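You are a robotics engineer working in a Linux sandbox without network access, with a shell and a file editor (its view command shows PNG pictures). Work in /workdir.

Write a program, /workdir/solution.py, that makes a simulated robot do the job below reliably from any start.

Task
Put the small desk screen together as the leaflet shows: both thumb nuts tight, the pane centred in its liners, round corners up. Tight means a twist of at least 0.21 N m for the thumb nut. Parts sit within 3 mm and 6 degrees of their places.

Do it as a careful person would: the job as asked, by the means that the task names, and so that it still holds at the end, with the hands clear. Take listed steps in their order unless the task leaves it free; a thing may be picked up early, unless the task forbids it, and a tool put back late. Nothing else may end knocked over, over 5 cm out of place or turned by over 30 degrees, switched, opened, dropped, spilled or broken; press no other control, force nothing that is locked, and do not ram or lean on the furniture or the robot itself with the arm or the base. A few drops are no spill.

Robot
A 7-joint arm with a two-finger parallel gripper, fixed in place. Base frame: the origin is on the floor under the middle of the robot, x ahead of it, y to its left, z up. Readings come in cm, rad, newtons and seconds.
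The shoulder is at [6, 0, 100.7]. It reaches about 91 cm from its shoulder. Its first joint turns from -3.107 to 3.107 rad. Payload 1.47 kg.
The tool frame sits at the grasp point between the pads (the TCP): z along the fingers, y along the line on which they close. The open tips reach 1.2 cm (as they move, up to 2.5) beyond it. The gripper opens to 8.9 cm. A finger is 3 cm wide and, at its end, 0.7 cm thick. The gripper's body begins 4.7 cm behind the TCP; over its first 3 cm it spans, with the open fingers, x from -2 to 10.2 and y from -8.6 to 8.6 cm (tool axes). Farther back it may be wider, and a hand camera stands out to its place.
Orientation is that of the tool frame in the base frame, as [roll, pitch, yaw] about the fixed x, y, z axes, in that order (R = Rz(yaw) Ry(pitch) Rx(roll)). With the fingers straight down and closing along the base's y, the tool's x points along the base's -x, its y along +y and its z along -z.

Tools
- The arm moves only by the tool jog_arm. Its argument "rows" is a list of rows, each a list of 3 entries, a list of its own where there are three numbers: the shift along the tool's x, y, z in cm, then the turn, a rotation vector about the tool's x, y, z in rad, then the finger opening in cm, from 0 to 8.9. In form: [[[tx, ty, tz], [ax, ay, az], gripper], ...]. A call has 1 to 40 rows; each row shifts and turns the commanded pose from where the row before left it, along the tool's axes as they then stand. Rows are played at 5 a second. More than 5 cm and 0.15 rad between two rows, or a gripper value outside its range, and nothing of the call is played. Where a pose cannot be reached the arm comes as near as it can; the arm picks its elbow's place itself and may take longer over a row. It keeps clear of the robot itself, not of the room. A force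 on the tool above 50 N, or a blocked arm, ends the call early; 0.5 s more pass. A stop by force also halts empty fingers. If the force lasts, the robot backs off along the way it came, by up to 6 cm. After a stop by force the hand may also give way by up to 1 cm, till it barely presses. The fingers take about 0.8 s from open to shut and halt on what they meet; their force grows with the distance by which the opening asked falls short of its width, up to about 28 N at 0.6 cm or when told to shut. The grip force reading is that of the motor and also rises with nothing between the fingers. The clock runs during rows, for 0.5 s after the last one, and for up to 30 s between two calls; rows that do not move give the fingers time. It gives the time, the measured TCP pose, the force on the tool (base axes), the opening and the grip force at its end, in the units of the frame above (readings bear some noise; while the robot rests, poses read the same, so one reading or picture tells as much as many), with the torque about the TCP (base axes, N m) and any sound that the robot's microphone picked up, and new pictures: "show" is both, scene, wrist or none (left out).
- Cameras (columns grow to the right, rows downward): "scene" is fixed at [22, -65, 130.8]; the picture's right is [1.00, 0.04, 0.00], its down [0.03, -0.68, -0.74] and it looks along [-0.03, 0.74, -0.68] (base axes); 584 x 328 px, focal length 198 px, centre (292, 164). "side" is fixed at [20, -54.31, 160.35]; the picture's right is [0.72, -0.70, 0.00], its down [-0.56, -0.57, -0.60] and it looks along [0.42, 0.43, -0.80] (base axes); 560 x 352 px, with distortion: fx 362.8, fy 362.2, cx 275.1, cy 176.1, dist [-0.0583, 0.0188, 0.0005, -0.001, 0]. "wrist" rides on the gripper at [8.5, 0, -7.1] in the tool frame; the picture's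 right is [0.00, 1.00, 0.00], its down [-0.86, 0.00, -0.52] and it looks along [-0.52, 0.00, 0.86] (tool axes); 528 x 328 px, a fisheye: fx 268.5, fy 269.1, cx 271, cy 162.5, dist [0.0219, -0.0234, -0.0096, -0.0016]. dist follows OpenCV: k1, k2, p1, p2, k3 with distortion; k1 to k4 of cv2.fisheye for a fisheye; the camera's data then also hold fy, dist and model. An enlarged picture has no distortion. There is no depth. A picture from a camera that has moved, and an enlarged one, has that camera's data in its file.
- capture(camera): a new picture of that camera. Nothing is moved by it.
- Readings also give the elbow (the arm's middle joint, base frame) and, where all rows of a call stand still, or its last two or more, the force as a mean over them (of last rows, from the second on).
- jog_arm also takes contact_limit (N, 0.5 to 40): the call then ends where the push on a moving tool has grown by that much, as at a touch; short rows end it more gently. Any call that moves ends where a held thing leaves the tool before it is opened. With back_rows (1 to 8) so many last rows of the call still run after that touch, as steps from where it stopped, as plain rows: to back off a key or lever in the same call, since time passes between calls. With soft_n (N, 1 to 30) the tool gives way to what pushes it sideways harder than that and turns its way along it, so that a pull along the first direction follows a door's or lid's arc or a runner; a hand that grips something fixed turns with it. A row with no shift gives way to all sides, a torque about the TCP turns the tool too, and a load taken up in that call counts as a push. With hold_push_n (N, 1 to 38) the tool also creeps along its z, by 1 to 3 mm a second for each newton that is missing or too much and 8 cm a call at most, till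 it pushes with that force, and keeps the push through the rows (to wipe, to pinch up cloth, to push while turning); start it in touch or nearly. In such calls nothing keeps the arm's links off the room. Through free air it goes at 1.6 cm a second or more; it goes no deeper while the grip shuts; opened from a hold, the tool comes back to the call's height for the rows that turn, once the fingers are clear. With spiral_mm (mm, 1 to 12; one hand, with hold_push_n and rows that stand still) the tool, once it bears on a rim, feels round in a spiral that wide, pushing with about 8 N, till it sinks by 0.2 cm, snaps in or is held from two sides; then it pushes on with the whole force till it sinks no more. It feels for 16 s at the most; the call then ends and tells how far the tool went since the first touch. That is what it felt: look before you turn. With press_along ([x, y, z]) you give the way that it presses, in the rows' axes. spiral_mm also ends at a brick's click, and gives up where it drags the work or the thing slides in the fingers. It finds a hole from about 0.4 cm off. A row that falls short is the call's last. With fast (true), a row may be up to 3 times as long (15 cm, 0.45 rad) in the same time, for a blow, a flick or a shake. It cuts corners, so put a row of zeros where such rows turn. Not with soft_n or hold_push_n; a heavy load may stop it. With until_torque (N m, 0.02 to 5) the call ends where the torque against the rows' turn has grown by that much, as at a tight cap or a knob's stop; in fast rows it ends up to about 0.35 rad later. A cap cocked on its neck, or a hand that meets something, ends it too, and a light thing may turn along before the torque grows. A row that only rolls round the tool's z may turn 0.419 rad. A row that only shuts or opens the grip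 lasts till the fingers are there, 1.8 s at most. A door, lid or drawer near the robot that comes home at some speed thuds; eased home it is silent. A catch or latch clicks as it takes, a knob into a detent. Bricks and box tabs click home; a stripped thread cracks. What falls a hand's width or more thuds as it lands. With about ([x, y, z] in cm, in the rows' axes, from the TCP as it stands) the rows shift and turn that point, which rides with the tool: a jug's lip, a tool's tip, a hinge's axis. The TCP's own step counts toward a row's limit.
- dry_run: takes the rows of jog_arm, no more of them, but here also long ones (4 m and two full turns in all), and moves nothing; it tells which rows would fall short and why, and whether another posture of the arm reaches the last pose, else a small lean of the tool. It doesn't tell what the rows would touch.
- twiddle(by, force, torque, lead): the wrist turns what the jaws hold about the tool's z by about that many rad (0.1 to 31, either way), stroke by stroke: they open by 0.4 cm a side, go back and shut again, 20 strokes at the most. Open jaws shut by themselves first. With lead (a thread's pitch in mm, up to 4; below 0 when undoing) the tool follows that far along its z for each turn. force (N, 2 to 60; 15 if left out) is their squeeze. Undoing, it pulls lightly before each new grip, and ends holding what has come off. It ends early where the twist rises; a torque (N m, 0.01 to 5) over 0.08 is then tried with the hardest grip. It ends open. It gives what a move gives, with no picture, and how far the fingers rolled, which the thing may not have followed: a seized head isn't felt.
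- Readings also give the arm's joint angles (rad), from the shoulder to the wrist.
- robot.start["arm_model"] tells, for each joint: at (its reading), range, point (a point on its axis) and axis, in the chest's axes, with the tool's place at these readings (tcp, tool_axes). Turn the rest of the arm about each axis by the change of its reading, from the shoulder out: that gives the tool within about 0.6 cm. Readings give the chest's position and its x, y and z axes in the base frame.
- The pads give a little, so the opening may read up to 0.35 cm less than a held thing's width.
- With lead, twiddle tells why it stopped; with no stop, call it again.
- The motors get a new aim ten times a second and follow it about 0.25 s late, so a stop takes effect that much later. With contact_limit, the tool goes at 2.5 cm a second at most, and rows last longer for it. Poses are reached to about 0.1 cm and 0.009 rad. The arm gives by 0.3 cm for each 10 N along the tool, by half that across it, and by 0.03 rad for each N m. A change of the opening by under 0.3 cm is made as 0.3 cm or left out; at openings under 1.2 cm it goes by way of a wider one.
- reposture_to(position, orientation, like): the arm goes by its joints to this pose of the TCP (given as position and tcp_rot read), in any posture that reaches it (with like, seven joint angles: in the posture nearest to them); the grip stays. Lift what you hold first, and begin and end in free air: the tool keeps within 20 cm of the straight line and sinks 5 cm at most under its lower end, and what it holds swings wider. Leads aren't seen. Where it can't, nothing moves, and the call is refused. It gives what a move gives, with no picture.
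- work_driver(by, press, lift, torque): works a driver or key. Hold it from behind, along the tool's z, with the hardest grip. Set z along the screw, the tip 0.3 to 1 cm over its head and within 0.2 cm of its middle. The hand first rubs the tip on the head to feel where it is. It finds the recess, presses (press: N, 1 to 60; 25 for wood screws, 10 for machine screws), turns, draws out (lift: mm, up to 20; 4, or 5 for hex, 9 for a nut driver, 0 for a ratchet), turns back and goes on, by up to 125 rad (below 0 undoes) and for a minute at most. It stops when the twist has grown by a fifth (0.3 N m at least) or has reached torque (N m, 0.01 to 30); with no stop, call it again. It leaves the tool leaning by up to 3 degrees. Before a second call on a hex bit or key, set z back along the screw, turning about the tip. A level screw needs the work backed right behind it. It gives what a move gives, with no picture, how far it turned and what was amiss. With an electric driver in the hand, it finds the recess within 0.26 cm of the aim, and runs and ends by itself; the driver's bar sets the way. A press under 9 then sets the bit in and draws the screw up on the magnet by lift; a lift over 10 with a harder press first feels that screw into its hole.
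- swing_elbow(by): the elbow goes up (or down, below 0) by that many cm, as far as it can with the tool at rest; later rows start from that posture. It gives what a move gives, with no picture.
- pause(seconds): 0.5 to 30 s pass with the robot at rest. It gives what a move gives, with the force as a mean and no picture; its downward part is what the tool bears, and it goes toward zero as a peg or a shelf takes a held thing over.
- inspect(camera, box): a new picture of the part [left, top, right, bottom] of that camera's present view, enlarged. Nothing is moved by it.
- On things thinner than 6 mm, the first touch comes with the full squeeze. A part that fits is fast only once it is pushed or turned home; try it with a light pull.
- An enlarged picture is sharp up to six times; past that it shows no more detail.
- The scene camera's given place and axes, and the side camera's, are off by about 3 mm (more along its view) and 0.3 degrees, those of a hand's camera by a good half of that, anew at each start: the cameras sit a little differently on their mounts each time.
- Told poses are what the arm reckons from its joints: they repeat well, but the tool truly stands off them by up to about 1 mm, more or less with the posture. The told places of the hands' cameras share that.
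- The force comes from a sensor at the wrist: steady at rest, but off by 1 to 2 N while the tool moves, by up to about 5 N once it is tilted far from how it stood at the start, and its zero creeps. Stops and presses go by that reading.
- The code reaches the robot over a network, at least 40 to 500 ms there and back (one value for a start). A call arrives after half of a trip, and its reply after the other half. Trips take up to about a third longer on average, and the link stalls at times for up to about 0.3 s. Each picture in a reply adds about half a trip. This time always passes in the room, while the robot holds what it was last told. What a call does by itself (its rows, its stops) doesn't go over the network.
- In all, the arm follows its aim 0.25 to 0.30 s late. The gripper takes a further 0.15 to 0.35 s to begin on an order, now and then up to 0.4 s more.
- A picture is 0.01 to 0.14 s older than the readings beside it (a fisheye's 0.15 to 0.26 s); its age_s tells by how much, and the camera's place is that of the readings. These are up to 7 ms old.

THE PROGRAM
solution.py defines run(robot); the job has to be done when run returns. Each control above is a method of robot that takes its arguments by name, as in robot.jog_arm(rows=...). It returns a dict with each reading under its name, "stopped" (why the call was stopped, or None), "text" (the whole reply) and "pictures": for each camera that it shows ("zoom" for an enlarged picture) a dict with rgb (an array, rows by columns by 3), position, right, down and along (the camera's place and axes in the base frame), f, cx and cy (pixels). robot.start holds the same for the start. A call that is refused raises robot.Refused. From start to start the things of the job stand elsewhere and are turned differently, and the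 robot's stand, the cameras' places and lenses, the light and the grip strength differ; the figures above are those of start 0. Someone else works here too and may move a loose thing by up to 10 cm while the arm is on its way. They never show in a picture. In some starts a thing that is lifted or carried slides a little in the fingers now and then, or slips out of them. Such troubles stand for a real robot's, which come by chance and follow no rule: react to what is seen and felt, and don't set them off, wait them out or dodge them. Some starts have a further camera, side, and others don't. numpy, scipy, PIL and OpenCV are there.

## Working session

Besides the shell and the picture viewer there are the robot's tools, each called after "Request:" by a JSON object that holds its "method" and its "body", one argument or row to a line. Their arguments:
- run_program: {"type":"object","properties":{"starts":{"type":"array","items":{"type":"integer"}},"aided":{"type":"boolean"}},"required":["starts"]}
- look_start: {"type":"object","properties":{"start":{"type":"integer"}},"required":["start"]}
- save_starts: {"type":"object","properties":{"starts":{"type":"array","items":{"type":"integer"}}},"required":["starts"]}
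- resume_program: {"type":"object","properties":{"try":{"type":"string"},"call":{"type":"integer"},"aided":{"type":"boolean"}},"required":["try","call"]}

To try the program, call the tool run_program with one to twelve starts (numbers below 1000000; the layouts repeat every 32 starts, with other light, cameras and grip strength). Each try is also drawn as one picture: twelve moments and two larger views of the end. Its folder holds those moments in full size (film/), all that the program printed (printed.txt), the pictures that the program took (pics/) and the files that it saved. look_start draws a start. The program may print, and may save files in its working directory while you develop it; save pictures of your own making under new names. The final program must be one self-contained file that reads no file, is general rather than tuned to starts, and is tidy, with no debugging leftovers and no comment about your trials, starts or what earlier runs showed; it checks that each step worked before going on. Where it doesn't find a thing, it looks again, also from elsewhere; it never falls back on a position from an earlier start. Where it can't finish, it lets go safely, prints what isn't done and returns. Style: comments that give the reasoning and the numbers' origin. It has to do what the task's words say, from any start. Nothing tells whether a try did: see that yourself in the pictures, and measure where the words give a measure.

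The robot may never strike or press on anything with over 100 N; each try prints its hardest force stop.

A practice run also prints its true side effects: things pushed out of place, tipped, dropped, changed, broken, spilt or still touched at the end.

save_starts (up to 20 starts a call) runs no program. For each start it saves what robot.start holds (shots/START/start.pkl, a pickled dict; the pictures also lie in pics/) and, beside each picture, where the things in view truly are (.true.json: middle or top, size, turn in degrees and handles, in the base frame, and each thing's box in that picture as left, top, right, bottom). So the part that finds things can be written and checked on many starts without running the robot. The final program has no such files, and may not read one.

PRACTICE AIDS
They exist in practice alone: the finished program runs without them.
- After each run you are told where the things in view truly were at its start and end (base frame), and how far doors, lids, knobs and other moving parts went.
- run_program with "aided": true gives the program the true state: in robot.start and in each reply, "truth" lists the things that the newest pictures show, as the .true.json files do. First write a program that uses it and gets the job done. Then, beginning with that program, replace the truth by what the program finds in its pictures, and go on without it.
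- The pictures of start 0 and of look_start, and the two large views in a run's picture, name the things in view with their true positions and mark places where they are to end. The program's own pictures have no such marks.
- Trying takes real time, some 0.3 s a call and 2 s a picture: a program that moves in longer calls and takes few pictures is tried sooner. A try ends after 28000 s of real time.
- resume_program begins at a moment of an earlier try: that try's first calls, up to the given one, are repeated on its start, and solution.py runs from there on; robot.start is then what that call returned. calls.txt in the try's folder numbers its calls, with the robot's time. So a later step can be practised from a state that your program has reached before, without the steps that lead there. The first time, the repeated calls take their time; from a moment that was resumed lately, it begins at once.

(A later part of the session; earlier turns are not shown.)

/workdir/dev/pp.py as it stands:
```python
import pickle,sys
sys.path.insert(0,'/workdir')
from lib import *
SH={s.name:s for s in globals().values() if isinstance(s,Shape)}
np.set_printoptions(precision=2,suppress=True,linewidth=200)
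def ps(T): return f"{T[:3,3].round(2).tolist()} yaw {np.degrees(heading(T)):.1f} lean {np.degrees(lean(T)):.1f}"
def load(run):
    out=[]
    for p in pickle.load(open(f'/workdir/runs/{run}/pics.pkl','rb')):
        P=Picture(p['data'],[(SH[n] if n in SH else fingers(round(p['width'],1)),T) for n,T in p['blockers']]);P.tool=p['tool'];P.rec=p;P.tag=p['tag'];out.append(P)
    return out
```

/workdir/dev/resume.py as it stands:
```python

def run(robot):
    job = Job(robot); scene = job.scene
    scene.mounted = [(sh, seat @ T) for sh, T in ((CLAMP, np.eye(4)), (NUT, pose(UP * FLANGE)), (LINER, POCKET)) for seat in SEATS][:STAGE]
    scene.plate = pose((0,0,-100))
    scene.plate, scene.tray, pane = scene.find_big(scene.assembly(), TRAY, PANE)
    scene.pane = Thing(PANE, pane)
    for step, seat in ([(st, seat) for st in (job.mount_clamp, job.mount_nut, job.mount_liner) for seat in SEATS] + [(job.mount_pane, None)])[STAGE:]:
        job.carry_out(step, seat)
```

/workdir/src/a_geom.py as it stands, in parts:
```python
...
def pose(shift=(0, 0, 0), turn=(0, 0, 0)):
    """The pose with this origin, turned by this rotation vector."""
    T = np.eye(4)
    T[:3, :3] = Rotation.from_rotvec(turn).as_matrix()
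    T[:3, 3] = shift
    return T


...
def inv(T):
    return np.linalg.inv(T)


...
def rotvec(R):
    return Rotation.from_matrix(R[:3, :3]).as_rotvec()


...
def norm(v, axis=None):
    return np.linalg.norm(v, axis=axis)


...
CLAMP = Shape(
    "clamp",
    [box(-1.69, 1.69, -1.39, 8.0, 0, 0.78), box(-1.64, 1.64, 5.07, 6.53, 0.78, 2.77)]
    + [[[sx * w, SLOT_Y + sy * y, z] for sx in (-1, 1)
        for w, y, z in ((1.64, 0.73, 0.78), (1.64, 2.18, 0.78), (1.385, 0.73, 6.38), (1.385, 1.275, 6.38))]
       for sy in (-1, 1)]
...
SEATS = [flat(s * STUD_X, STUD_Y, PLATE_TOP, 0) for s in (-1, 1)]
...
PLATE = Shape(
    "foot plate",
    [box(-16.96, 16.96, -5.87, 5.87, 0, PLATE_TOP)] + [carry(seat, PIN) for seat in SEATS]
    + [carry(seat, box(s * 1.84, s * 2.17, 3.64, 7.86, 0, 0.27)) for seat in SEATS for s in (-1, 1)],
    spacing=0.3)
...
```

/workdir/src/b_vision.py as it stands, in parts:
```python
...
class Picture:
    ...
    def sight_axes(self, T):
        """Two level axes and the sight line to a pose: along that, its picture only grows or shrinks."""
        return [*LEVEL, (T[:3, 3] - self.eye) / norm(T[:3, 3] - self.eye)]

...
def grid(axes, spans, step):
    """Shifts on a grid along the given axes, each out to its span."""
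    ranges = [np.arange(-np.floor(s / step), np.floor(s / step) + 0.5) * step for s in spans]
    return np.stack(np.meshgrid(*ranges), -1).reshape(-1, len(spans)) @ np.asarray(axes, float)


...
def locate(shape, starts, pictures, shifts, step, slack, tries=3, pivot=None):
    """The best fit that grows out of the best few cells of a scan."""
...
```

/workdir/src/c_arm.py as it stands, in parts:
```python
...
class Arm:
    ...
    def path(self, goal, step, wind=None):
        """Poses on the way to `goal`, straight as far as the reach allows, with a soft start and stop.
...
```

```bash
cd /workdir && grep -h 'placed clamp\|TOUCH' runs/017_start9/log.txt | head -6; cat > /tmp/t3.py <<'E'
import sys,glob;sys.path.insert(0,'dev')
from pp import *
SH['assembly']=SH['holders']=PLATE
ims=[]
for run in sorted(glob.glob('runs/01[67]_*')):
    run=run[5:];P=load(run)
    for k,p in enumerate(P):
        f=p.rec['fits']
        if p.tag=='at_foot plate': plate=f[0][1]
        if p.tag=='placed' and f[0][0]=='clamp':
            home=min((plate@s for s in SEATS),key=lambda h:norm(h[:3,3]-f[0][1][:3,3]))
            out=f"{run[4:]:8s} {k:2d} old {np.degrees(rotvec(inv(home)@f[0][1])).round(1)} {f[0][2]:.2f}"
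            for roll in (0,.075,-.075):
                T=home@pose((0,0,abs(roll)*1.7),(0,roll,0))
                fit=locate(CLAMP,[T],[p],grid(p.sight_axes(T),(.3,.3,.5),.15),.15,(.3,.3,.3,.01,.01,.03))
                d=inv(home)@fit.pose
                out+=f" | {d[:3,3].round(2)} {np.degrees(rotvec(d)).round(1)} {fit.share:.2f}"
            print(out)
E
python3 /tmp/t3.py; python3 - <<'E'
import cv2,glob,numpy as np
f=['017_start8/o015','017_start10/o025','017_start13/o016','017_start9/o020','017_start9/o032','017_start0/o015']
im=[cv2.imread(glob.glob('/workdir/runs/'+x+'*')[0]) for x in f]
im=[cv2.resize(i,(528,528)) for i in im]
cv2.imwrite('/workdir/v.png',np.vstack([np.hstack(im[:3]),np.hstack(im[3:])]))
E
```

```text
TOUCH left 0.14 [0.7 0.1 1.2]
FIT 15 placed clamp [68.79, -5.79, 75.76] yaw -105.2 lean 1.2 share 0.95 n 451
TOUCH left 0.38 [0.2 0.1 1.4]
FIT 21 placed clamp [63.7, -25.23, 75.92] yaw -105.8 lean 2.4 share 0.67 n 475
TOUCH left 0.66 [-0.4  0.4  0. ]
TOUCH left 0.13 [-0.1  0.1  0.7]
start1   19 old [ 1.3 -0.1 -0.2] 0.94 | [-0.07 -0.02  0.18] [ 0.  -0.1 -0.1] 0.86 | [-0.12 -0.01  0.18] [0.1 3.2 2.1] 0.64 | [-0.03 -0.01  0.17] [-0.1 -2.9 -2.2] 0.59
start1   29 old [ 1.6 -0.  -0. ] 0.93 | [-0.08 -0.14  0.17] [ 0.6 -0.  -0.1] 0.90 | [-0.12 -0.15  0.17] [0.1 2.9 2. ] 0.58 | [ 0.4  -0.14  0.15] [ 0.4 -4.3  0.5] 0.56
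start3   20 old [ 1.4 -0.1 -0.4] 0.86 | [-0.17  0.01  0.11] [ 0.7 -0.1 -0.3] 0.85 | [-0.2   0.02  0.1 ] [0.3 2.9 1.5] 0.55 | [-0.12  0.01  0.1 ] [ 0.3 -3.3 -2.5] 0.59
start3   26 old [1.1 4.4 2.2] 0.85 | [0.04 0.13 0.2 ] [-0.1  0.6 -0.3] 0.57 | [-0.02  0.15  0.19] [0.2 4.8 2.3] 0.86 | [0.12 0.12 0.22] [ 0.1 -4.  -1.5] 0.42
start4   21 old [ 0.1 -0.   0.1] 0.88 | [0.01 0.08 0.16] [ 0.1 -0.   0.1] 0.87 | [-0.05  0.1   0.14] [0.2 3.7 2.5] 0.60 | [0.05 0.08 0.16] [ 0.1 -3.7 -0.3] 0.56
start4   27 old [0.8 0.4 0.4] 0.89 | [-0.01  0.05  0.13] [0.6 0.4 0.3] 0.88 | [-0.08  0.11  0.06] [0.6 3.6 2.7] 0.64 | [0.21 0.08 0.1 ] [ 0.5 -4.3 -1.8] 0.57
start5   22 old [0.8 0.1 0.4] 0.92 | [0.02 0.07 0.11] [0.5 0.1 0.4] 0.91 | [-0.01  0.08  0.08] [0.3 2.8 2.2] 0.70 | [0.06 0.04 0.13] [ 0.2 -3.5 -1.9] 0.64
start5   28 old [ 0.9  0.  -0.1] 0.96 | [-0.07  0.06  0.04] [ 0.3  0.  -0.2] 0.87 | [-0.11  0.08  0.04] [0.5 4.1 1.1] 0.52 | [-0.    0.09  0.01] [ 0.2 -3.1 -2.3] 0.70
start6   22 old [ 1.2 -0.2 -0.2] 0.90 | [-0.01  0.01  0.05] [ 0.4 -0.2 -0.1] 0.91 | [-0.03  0.03  0.03] [0.3 3.  2.1] 0.65 | [ 0.04  0.06 -0.02] [ 0.2 -3.3 -2. ] 0.66
start6   28 old [0.7 0.4 0.3] 0.90 | [ 0.01 -0.03  0.03] [0.5 0.3 0.3] 0.89 | [-0.01 -0.04  0.03] [0.3 2.  1.6] 0.80 | [ 0.06 -0.04  0.05] [ 0.5 -4.1 -1.2] 0.51
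start7   25 old [ 1.6 -0.1 -0.7] 0.95 | [-0.09  0.07  0.01] [ 0.6  0.  -0.7] 0.91 | [-0.12  0.05  0.02] [0.2 2.6 1.2] 0.65 | [-0.04  0.05  0.02] [ 0.1 -2.8 -2.7] 0.64
start0   15 old [ 1.1 -0.1 -0.1] 0.94 | [0.05 0.07 0.01] [ 0.4 -0.  -0.1] 0.93 | [ 0.02  0.1  -0.04] [0.3 3.4 1.8] 0.61 | [0.06 0.05 0.62] [-0.1 -3.  -1.9] 0.50
start10  15 old [ 1.4 -0.1 -0.1] 0.92 | [-0.06  0.04  0.06] [ 0.6 -0.1 -0. ] 0.92 | [-0.12  0.05  0.04] [0.3 3.3 2.1] 0.63 | [-0.    0.05  0.05] [ 0.3 -3.5 -2.5] 0.63
start10  25 old [0.5 2.1 1. ] 0.68 | [-0.03  0.17  0.11] [0.1 1.1 0.2] 0.65 | [-0.07  0.12  0.2 ] [0.3 4.8 1.3] 0.84 | [0.05 0.12 0.23] [ 0.4 -3.9 -1.3] 0.41
start11  15 old [ 0.3 -0.1 -0.5] 0.91 | [-0.09 -0.25  0.04] [ 0.2 -0.1 -0.5] 0.91 | [-0.12 -0.23 -0.  ] [-0.   2.8  1.5] 0.71 | [ 0.   -0.26  0.76] [-0.  -3.2 -1.2] 0.54
start11  21 old [1.3 0.3 0.3] 0.91 | [0.05 0.09 0.06] [0.9 0.3 0.3] 0.91 | [-0.09  0.08  0.07] [0.5 3.  1.3] 0.73 | [0.05 0.03 0.74] [ 0.4 -3.1 -2.1] 0.57
start12  15 old [ 1.3 -0.2  0.6] 0.92 | [-0.   -0.    0.03] [ 0.8 -0.2  0.6] 0.95 | [-0.04 -0.01  0.05] [0.6 3.7 1.2] 0.53 | [ 0.04 -0.    0.  ] [ 0.3 -3.  -1.2] 0.74
start12  21 old [ 0.6  0.1 -0.2] 0.92 | [-0.02  0.17 -0.04] [ 0.9  0.2 -0.2] 0.95 | [-0.02  0.13 -0.01] [0.5 3.  1.9] 0.66 | [0.02 0.07 0.06] [ 0.3 -3.5 -0.7] 0.60
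start13  16 old [ 1.3 -1.9 -0.2] 0.73 | [ 0.02 -0.04  0.19] [ 0.2 -0.9  0.5] 0.61 | [-0.42 -0.    0.14] [0.3 4.3 0.3] 0.44 | [ 0.09 -0.02  0.16] [ 1.1 -5.  -2.3] 0.87
start13  27 old [-4.8 -0.2  0.7] 0.90 | [0.   0.09 0.46] [-0.6 -0.4  0.3] 0.71 | [-0.    0.09  0.57] [0.3 3.9 1.4] 0.42 | [0.02 0.12 0.41] [-0.6 -2.2 -1. ] 0.62
start14  33 old [ 1.1 -0.2 -0.1] 0.88 | [ 0.01 -0.01  0.05] [ 0.7 -0.2 -0. ] 0.92 | [-0.04 -0.    0.02] [0.2 3.  2.2] 0.63 | [0.04 0.   0.01] [ 0.2 -2.4 -1.5] 0.69
start14  39 old [0.9 0.4 0.4] 0.92 | [0.06 0.1  0.15] [0.5 0.4 0.3] 0.84 | [0.05 0.12 0.13] [0.4 1.7 1.3] 0.77 | [0.09 0.1  0.17] [ 0.6 -3.5 -0.4] 0.49
start8   15 old [0.7 2.2 0.3] 0.68 | [-0.04  0.18  0.11] [0.4 0.6 0.2] 0.58 | [-0.09  0.17  0.14] [0.7 4.7 0.7] 0.84 | [0.02 0.16 0.13] [ 0.3 -4.  -1. ] 0.35
start9   15 old [ 1.  -0.2 -0.2] 0.95 | [0.01 0.05 0.01] [ 0.5 -0.2 -0.1] 0.89 | [-0.04  0.08 -0.02] [0.4 3.4 2.3] 0.66 | [ 0.04  0.07 -0.01] [ 0.4 -2.6 -1.9] 0.68
start9   21 old [ 0.5 -2.1 -0.6] 0.67 | [0.06 0.17 0.14] [ 0.5 -1.1  0. ] 0.65 | [0.   0.18 0.08] [-0.   3.7 -0.2] 0.35 | [0.1  0.17 0.14] [ 0.4 -5.1 -0.9] 0.87
```

View /workdir/v.png

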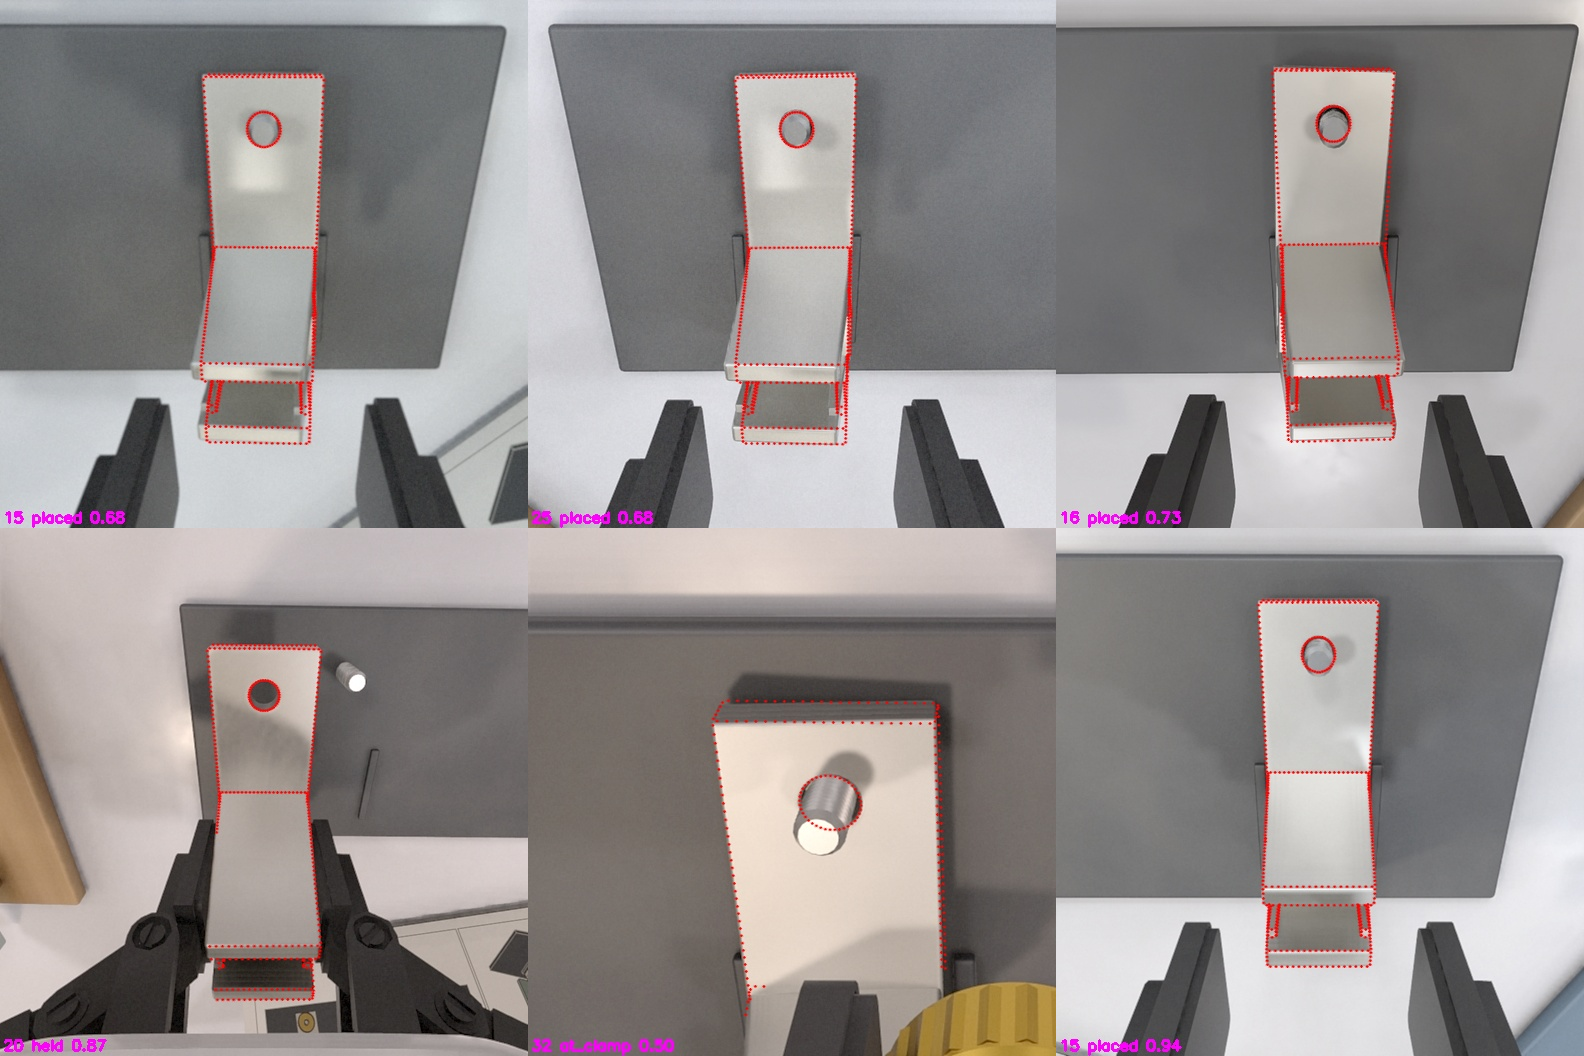

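```bash
cd /workdir && python3 - <<'E'
import pickle,cv2,numpy as np
P=pickle.load(open('runs/017_start14/pics.pkl','rb'))
im=[np.asarray(P[k]['data']['rgb'])[:,:,::-1] for k in (12,23,42,44)]
cv2.imwrite('v.png',np.vstack([np.hstack([cv2.resize(i,(792,492),interpolation=cv2.INTER_CUBIC) for i in im[:2]]),np.hstack([cv2.resize(im[2],(792,492),interpolation=cv2.INTER_CUBIC),cv2.resize(im[3],(792,792))[300:]])]))
E
grep -n 'left the tool' runs/017_start14/log.txt | cut -c1-20; sed -n '17,21p;40,44p;110,116p' runs/017_start14/calls.txt
```

```text
18:  #20 jog_ n=5  t
19:Trouble: a move w
20:t: 54.1 | positio
39:  #43 jog_ n=5  t
40:Trouble: a move w
41:t: 113.0 | positi
81:  #114 jog_ n=26 
82:Trouble: a move w
83:t: 258.3 | positi
17 50.8 s jog_arm
18 52.5 s jog_arm
19 52.5 s inspect
20 54.1 s jog_arm
21 55.2 s jog_arm
40 109.3 s jog_arm
41 111.0 s jog_arm
42 111.1 s inspect
43 113.0 s jog_arm
44 114.1 s jog_arm
110 250.0 s jog_arm
111 251.5 s jog_arm
112 251.6 s inspect
113 253.4 s jog_arm
114 258.3 s jog_arm
115 259.4 s jog_arm
116 260.8 s jog_arm
```

View /workdir/v.png

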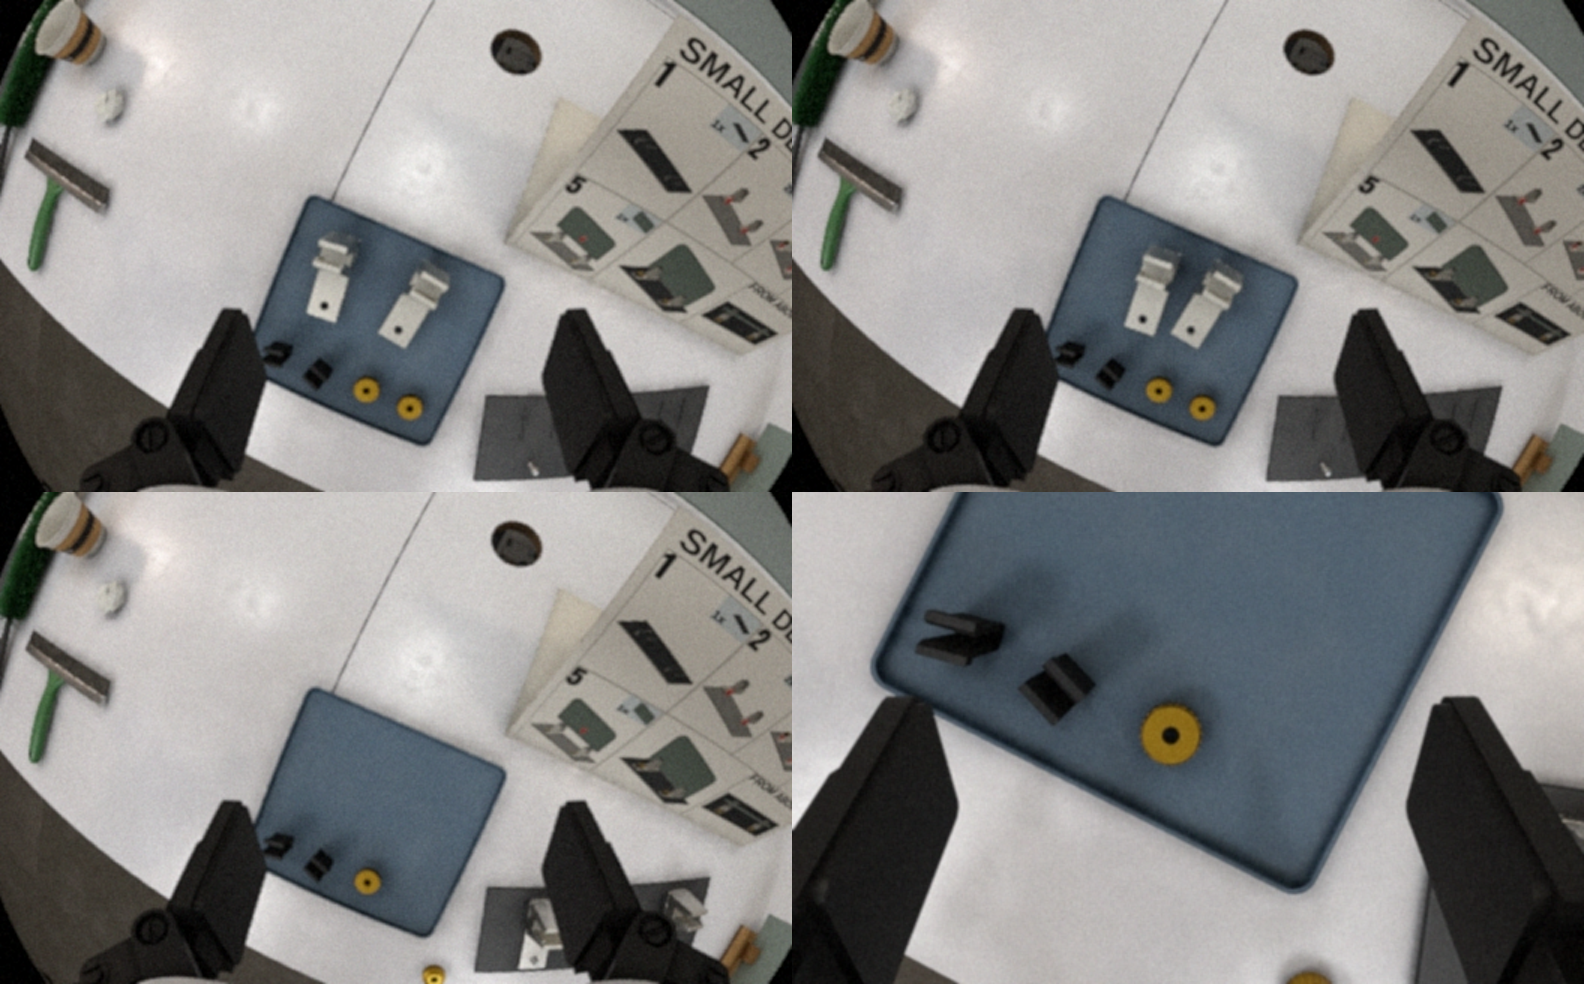

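```bash
cd /workdir && grep twid runs/017_start11/log.txt | sed -n '1,2p;20,23p' | cut -c1-420; python3 - <<'E'
import json,glob,numpy as np
rows=[]
for d in sorted(glob.glob('shots/*')):
    th={}
    for f in glob.glob(d+'/**/*.true.json',recursive=True):
        j=json.load(open(f))
        for t in (j if isinstance(j,list) else j.get('things',[])): th[t['name']]=t
    if 'leaflet' in th and 'screen foot plate' in th:
        l,p=th['leaflet'],th['screen foot plate']
        if not rows: print(l,p)
        rows.append((l['middle'][0]-p['middle'][0],l['middle'][1]-p['middle'][1]))
print(len(rows),np.min(rows,0),np.max(rows,0))
E
```

```text
  #93 twid n=0 {'by': 1.8, 'lead': 1.25, 'torque': 0.3} t=216.2 p=[56.06, -3.88, 80.33] F=[-0.3, -0.1, -0.2] T=[0.01, -0.05, 0.01] w=4.15 g=0.0 q3,7=0.3,1.9 ['mean force: [-0.26, -0.12, -0.16]', 'fingers rolled: 1.798', 'strokes: 3']
  #95 twid n=0 {'by': 1.8, 'lead': 1.25, 'torque': 0.3} t=234.3 p=[56.05, -3.85, 80.42] F=[0.0, -0.1, 0.1] T=[0.04, -0.01, 0.01] w=4.15 g=0.1 q3,7=0.2,1.9 ['mean force: [-0.22, -0.09, -0.04]', 'fingers rolled: 1.798', 'strokes: 3']
  #131 twid n=0 {'by': 1.8, 'lead': 1.25, 'torque': 0.3} t=471.8 p=[56.03, -3.9, 79.84] F=[-0.1, 0.0, 0.0] T=[0.02, -0.02, 0.02] w=4.15 g=0.1 q3,7=-0.5,2.6 ['mean force: [-0.1, -0.16, -0.61]', 'fingers rolled: 1.798', 'strokes: 2']
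  #133 twid n=0 {'by': 1.8, 'lead': 1.25, 'torque': 0.3} t=484.2 p=[56.06, -3.92, 79.74] F=[-0.2, -0.1, -0.1] T=[0.04, -0.05, 0.03] w=4.2 g=0.0 q3,7=-0.5,2.6 ['mean force: [-0.18, -0.13, -1.09]', 'fingers rolled: 1.798', 'strokes: 2']
  #135 twid n=0 {'by': 1.8, 'lead': 1.25, 'torque': 0.3} t=502.3 p=[56.03, -3.92, 79.71] F=[-0.4, -0.3, -0.2] T=[0.06, -0.07, 0.02] w=4.15 g=0.1 q3,7=-0.2,1.2 ['mean force: [-0.24, -0.32, -0.17]', 'fingers rolled: 0.559', 'strokes: 2', 'stopped: the twist at the wrist rose to the torque asked for']
  #159 twid n=0 {'by': 1.8, 'lead': 1.25, 'torque': 0.3} t=549.8 p=[61.66, -23.09, 80.48] F=[-0.3, -0.1, -0.1] T=[0.04, -0.04, 0.02] w=4.15 g=0.1 q3,7=-0.6,2.6 ['mean force: [-0.21, -0.1, -0.09]', 'fingers rolled: 1.798', 'strokes: 2']
{'name': 'leaflet', 'centre': [86.9, 7.5, 88.3], 'size': [42.0, 19.3, 26.5], 'yaw': -89.0, 'tilt': 0, 'foot_top_z': [75.0, 101.5], 'box': [165, 50, 278, 147]} {'name': 'screen foot plate', 'centre': [58.6, -1.4, 76.5], 'size': [34.0, 11.8, 3.0], 'yaw': -119.0, 'tilt': 0, 'foot_top_z': [75.0, 78.0], 'box': [248, 122, 327, 151]}Traceback (most recent call last):
  File "<stdin>", line 11, in <module>
KeyError: 'middle'
```

```bash
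cd /workdir && ls && cat build.sh && wc -l src/*.py dev/*.py && cat src/a_geom.py
```

```text
__pycache__
a.png
b.png
build.sh
c.png
dev
lg.sh
lib.py
ls.txt
lsstart.py
pics
runs
shots
side0.png
side1.png
solution.py
src
start0
t.py
tr.sh
v.png
v2.png
#!/bin/sh
# build.sh dev | stage N | final
cd /workdir
cat src/a_geom.py src/b_vision.py src/c_arm.py src/d_scene.py src/e_job.py > lib.py
case $1 in
 dev) cat lib.py dev/debug.py > solution.py;;
 stage) (cat lib.py; echo "STAGE=$2"; cat dev/resume.py dev/debug.py) > solution.py;;
 final) grep -v '# DEV$' lib.py > solution.py;;
esac
python3 -m py_compile solution.py && wc -l solution.py
  238 src/a_geom.py
  248 src/b_vision.py
  172 src/c_arm.py
  159 src/d_scene.py
  371 src/e_job.py
   83 dev/base.py
   43 dev/debug.py
  124 dev/exp1.py
   20 dev/exp2.py
  159 dev/exp3.py
   72 dev/fit0.py
   13 dev/mont.py
   48 dev/parfit.py
   11 dev/pp.py
    9 dev/resume.py
    7 dev/sheet.py
   14 dev/t_liner.py
   26 dev/t_plate.py
   27 dev/t_search.py
    6 dev/truth.py
 1850 total
import functools

import cv2
import numpy as np
from scipy.spatial import ConvexHull
from scipy.spatial.transform import Rotation


class Trouble(Exception):
    """A step did not work; the message says what was seen or felt."""


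# ------------------------------------------------------------------ poses (4 x 4, cm)

def pose(shift=(0, 0, 0), turn=(0, 0, 0)):
    """The pose with this origin, turned by this rotation vector."""
    T = np.eye(4)
    T[:3, :3] = Rotation.from_rotvec(turn).as_matrix()
    T[:3, 3] = shift
    return T


def flat(x, y, z, yaw):
    return pose((x, y, z), (0, 0, yaw))


def raised(T, height):
    return pose((0, 0, height)) @ T


def inv(T):
    return np.linalg.inv(T)


def carry(T, points):
    return np.asarray(points, float) @ T[:3, :3].T + T[:3, 3]


def rotvec(R):
    return Rotation.from_matrix(R[:3, :3]).as_rotvec()


def heading(R):
    """The part of a rotation that is about the vertical."""
    return np.arctan2(R[1, 0] - R[0, 1], R[0, 0] + R[1, 1])


def lean(T):
    """Angle between a pose's z axis and the vertical."""
    return np.arccos(np.clip(T[2, 2], -1, 1))


def wrap(angle):
    return (angle + np.pi) % (2 * np.pi) - np.pi


def norm(v, axis=None):
    return np.linalg.norm(v, axis=axis)


# ------------------------------------------------------------------ shapes

def box(x0, x1, y0, y1, z0, z1):
    return np.array([[x, y, z] for x in (x0, x1) for y in (y0, y1) for z in (z0, z1)], float)


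def prism(half_width, profile):
    """A (y, z) profile drawn out along x."""
    return np.array([[x, y, z] for x in (-half_width, half_width) for y, z in profile], float)


def circle(radius, z, centre=(0, 0), n=24):
    a = np.arange(n) * 2 * np.pi / n
    return np.c_[centre[0] + radius * np.cos(a), centre[1] + radius * np.sin(a), np.full(n, z)]


class Shape:
    """A rigid thing as a union of convex solids, with sample points along its edges.

    `rims` are (points, normal) pairs: the mouths of holes, which show as edges on a face.
    """

    def __init__(self, name, solids, rims=(), spacing=0.15):
        self.name = name
        self.solids = [np.asarray(s, float) for s in solids]
        self.corners = np.vstack(self.solids)
        self.middle = (self.corners.min(0) + self.corners.max(0)) / 2
        self.radius = norm(self.corners - self.middle, 1).max()
        self.planes, edges = [], []
        for solid in self.solids:
            hull = ConvexHull(solid)
            self.planes.append(np.unique(hull.equations.round(5), axis=0))
            for f, (corners, neighbours) in enumerate(zip(hull.simplices, hull.neighbors)):
                for k, g in enumerate(neighbours):
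                    n1, n2 = hull.equations[f, :3], hull.equations[g, :3]
                    if g > f and n1 @ n2 < 0.9995:
                        edges.append((*solid[np.delete(corners, k)], n1, n2, n1 @ n2 < 0.8))
        for points, normal in rims:
            edges += [(a, b, normal, normal, True) for a, b in zip(points, np.roll(points, 1, 0))]
        rows = []
        for a, b, n1, n2, sharp in edges:
            count = max(1, round(norm(b - a) / spacing))
            rows += [np.r_[a + (b - a) * (k + 0.5) / count, (b - a) / norm(b - a), n1, n2, sharp]
                     for k in range(count)]
        rows = np.array(rows)
        rows = rows[~self._seam(rows)]
        self.points, self.tangents = rows[:, 0:3], rows[:, 3:6]
        self.sides, self.sharp = (rows[:, 6:9], rows[:, 9:12]), rows[:, 12] > 0

    def _seam(self, rows):
        """Where two solids meet flush the union has no edge: half a ring round it is inside."""
        n1, n2 = rows[:, 6:9], rows[:, 9:12]
        across = np.cross(rows[:, 3:6], n1)
        angles = (np.arange(24) + 0.5) * np.pi / 12
        inside = np.mean([self.distance(rows[:, :3] + 0.02 * (np.cos(a) * n1 + np.sin(a) * across)) < 0
                          for a in angles], 0)
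        bent = (n1 * n2).sum(1) < 0.8
        return (inside > 0.95) | (bent & (abs(inside - 0.5) < 0.03))

    def distance(self, points):
        """How far points lie outside the shape at least; below 0 inside it."""
        return np.min([(points @ p[:, :3].T + p[:, 3]).max(1) for p in self.planes], 0)

    def frame(self, T, margin):
        """The corners of a box round the shape at pose T, `margin` wider on each side."""
        low, high = self.corners.min(0) - (margin, margin, 0), self.corners.max(0) + margin
        return carry(T, box(*np.c_[low, high].ravel()))

    def hides(self, points, eye, margin):
        """Which sight lines from `points` to `eye` pass through the shape, grown by `margin`."""
        hidden = np.zeros(len(points), bool)
        for p in self.planes:
            rate = (eye - points) @ p[:, :3].T
            cut = -(points @ p[:, :3].T + p[:, 3] - margin) / np.where(abs(rate) < 1e-9, 1e-9, rate)
            enter = np.where(rate <= -1e-9, cut, 0).max(1).clip(0)
            leave = np.where(rate > -1e-9, cut, 1).min(1).clip(max=1)
            hidden |= enter < leave
        return hidden

    def outline(self, eye):
        """Indices of the edge samples that show from `eye` (given in the shape's frame)."""
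        front1, front2 = (((eye - self.points) * n).sum(1) > 0 for n in self.sides)
        chosen = np.flatnonzero((front1 != front2) | (front1 & self.sharp))
        return chosen[~self.hides(self.points[chosen], eye, -0.02)]


# The sizes below were measured on the parts, by fitting these shapes to enlarged pictures
# from all round; the outer sizes agree with the listed ones. z = 0 is the underside.
UP, DOWN, LEVEL = np.array([0, 0, 1.0]), np.array([0, 0, -1.0]), np.eye(3)[:2]

# Clamp: origin in the hole, y from the hole to the slot, x along the slot.
FLANGE, SLOT_Y, SLOT_FLOOR, CLAMP_TOP = 0.8, 5.8, 2.8, 6.4
CLAMP = Shape(
    "clamp",
    [box(-1.69, 1.69, -1.39, 8.0, 0, 0.78), box(-1.64, 1.64, 5.07, 6.53, 0.78, 2.77)]
    + [[[sx * w, SLOT_Y + sy * y, z] for sx in (-1, 1)
        for w, y, z in ((1.64, 0.73, 0.78), (1.64, 2.18, 0.78), (1.385, 0.73, 6.38), (1.385, 1.275, 6.38))]
       for sy in (-1, 1)]
    + [box(sx * 1.17, sx * 1.39, SLOT_Y + sy * 0.47, SLOT_Y + sy * 0.73, 2.77, 5.79)
       for sx in (-1, 1) for sy in (-1, 1)],
    rims=[(circle(0.485, 0.78, n=40), UP), (circle(0.485, 0, n=40), DOWN)])

# Thumb nut: a knurled disc on a collar.
NUT_TOP = 1.6
NUT = Shape(
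    "thumb nut",
    [np.vstack([circle(1.41, 0.5, n=40), circle(1.41, 1.5, n=40), circle(1.31, NUT_TOP, n=40)]),
     np.vstack([circle(0.9, 0), circle(0.9, 0.5)])],
    rims=[(circle(0.43, NUT_TOP, n=40), UP), (circle(1.31, NUT_TOP, n=40), UP),
          (circle(0.43, 0, n=40), DOWN)], spacing=0.25)

# Liner: a U along x with a thick, flared lip on each wall.
LINER_TOP, LINER_FLOOR = 4.52, 0.36
LINER = Shape(
    "liner",
    [prism(1.1, [(s * y, z) for s in (-1, 1) for y, z in ((0.51, 0), (0.675, 0.165), (0.675, LINER_FLOOR))])]
    + [box(-1.1, 1.1, s * 0.333, s * 0.675, LINER_FLOOR, 3.69) for s in (-1, 1)]
    + [prism(1.1, [(s * 0.333, 3.69), (s * 0.95, 3.69), (s * 0.95, LINER_TOP), (s * 0.55, LINER_TOP),
                   (s * 0.333, 4.15)]) for s in (-1, 1)], spacing=0.12)

# The fingers squash it by 4 % of its length.
PINCHED_LINER = Shape("liner", [solid * (0.96, 1, 1) for solid in LINER.solids], spacing=0.12)

# Foot plate: x along it, the studs at -y, two guide ribs behind each stud.
PLATE_TOP, STUD_X, STUD_Y = 0.6, 10.0, -3.39
SEATS = [flat(s * STUD_X, STUD_Y, PLATE_TOP, 0) for s in (-1, 1)]
STUD_TOP = 2.2
PIN = np.vstack([circle(0.4, 0), circle(0.4, 2.03), circle(0.3, STUD_TOP)])
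PLATE = Shape(
    "foot plate",
    [box(-16.96, 16.96, -5.87, 5.87, 0, PLATE_TOP)] + [carry(seat, PIN) for seat in SEATS]
    + [carry(seat, box(s * 1.84, s * 2.17, 3.64, 7.86, 0, 0.27)) for seat in SEATS for s in (-1, 1)],
    spacing=0.3)

# The part of a stud that stands out of a clamp, in the clamp's frame.
STUD = Shape("stud", [np.maximum(PIN, (-1, -1, FLANGE))], spacing=0.08)

# Pane: x along it, origin in the middle of its lower edge, the round corners on top.
PANE_HALF, PANE_TOP, PANE_ROUND = 15.0, 17.0, 3.0
PANE_SIDE = [(PANE_HALF, 0)] + [(PANE_HALF - PANE_ROUND * (1 - np.cos(a)), PANE_TOP - PANE_ROUND * (1 - np.sin(a)))
                                for a in np.linspace(0, np.pi / 2, 9)]
PANE = Shape("pane", [[[s * x, y, z] for s in (-1, 1) for y in (-0.3, 0.3) for x, z in PANE_SIDE]], spacing=0.4)

# Tray: only its rim is fitted.
TRAY_FLOOR = 0.4
TRAY = Shape("tray", [box(-12, 12, -11, 11, 0, 1.1)], spacing=0.5)


def joined(name, parts):
    """(shape, pose) pairs as one shape."""
    return Shape(name, [carry(T, solid) for shape, T in parts for solid in shape.solids], spacing=0.25)


def fingertip(width):
    """How far the tips reach beyond the TCP: they swing on 5.5 cm links, from 1.2 to 2.5 cm."""
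    return np.sqrt(5.5 ** 2 - (width / 2 - 0.9) ** 2) - 3.0


@functools.lru_cache
def fingers(width):
    """The two fingers with their knuckles, in the tool frame."""
    tip, inner = fingertip(width), width / 2
    sections = [(0.75, 1.55, tip), (1.4, 1.6, tip - 3.5), (2.1, 1.9, tip - 4.6), (4.5, 1.9, tip - 7.5)]
    return Shape("fingers", [[[sx * half, side * (inner + y), z] for thick, half, z in pair
                              for sx in (-1, 1) for y in (0, thick)]
                             for pair in zip(sections, sections[1:]) for side in (-1, 1)], spacing=1.0)


# The gripper's body with the camera on its +x side, and the forearm's end behind it.
BODY = Shape("hand", [box(-2, 2, -8.6, 8.6, -7.7, -4.7), box(-4.5, 4.5, -6, 6, -25, -7.7),
                      box(0, 10.5, -4.5, 4.5, -12, -4.7)], spacing=1.0)


def grasp(tips, side, width, tilt=0.0):
    """The tool's pose in a part's frame: fingers down with their tips at `tips`, the camera toward
    the bearing `side`. A `tilt` above 0 leans the hand over to the camera's side."""
    return (pose(tips, UP * side) @ pose(turn=(np.pi, 0, 0)) @ pose(turn=(0, -tilt, 0))
            @ pose((0, 0, -fingertip(width))))
```

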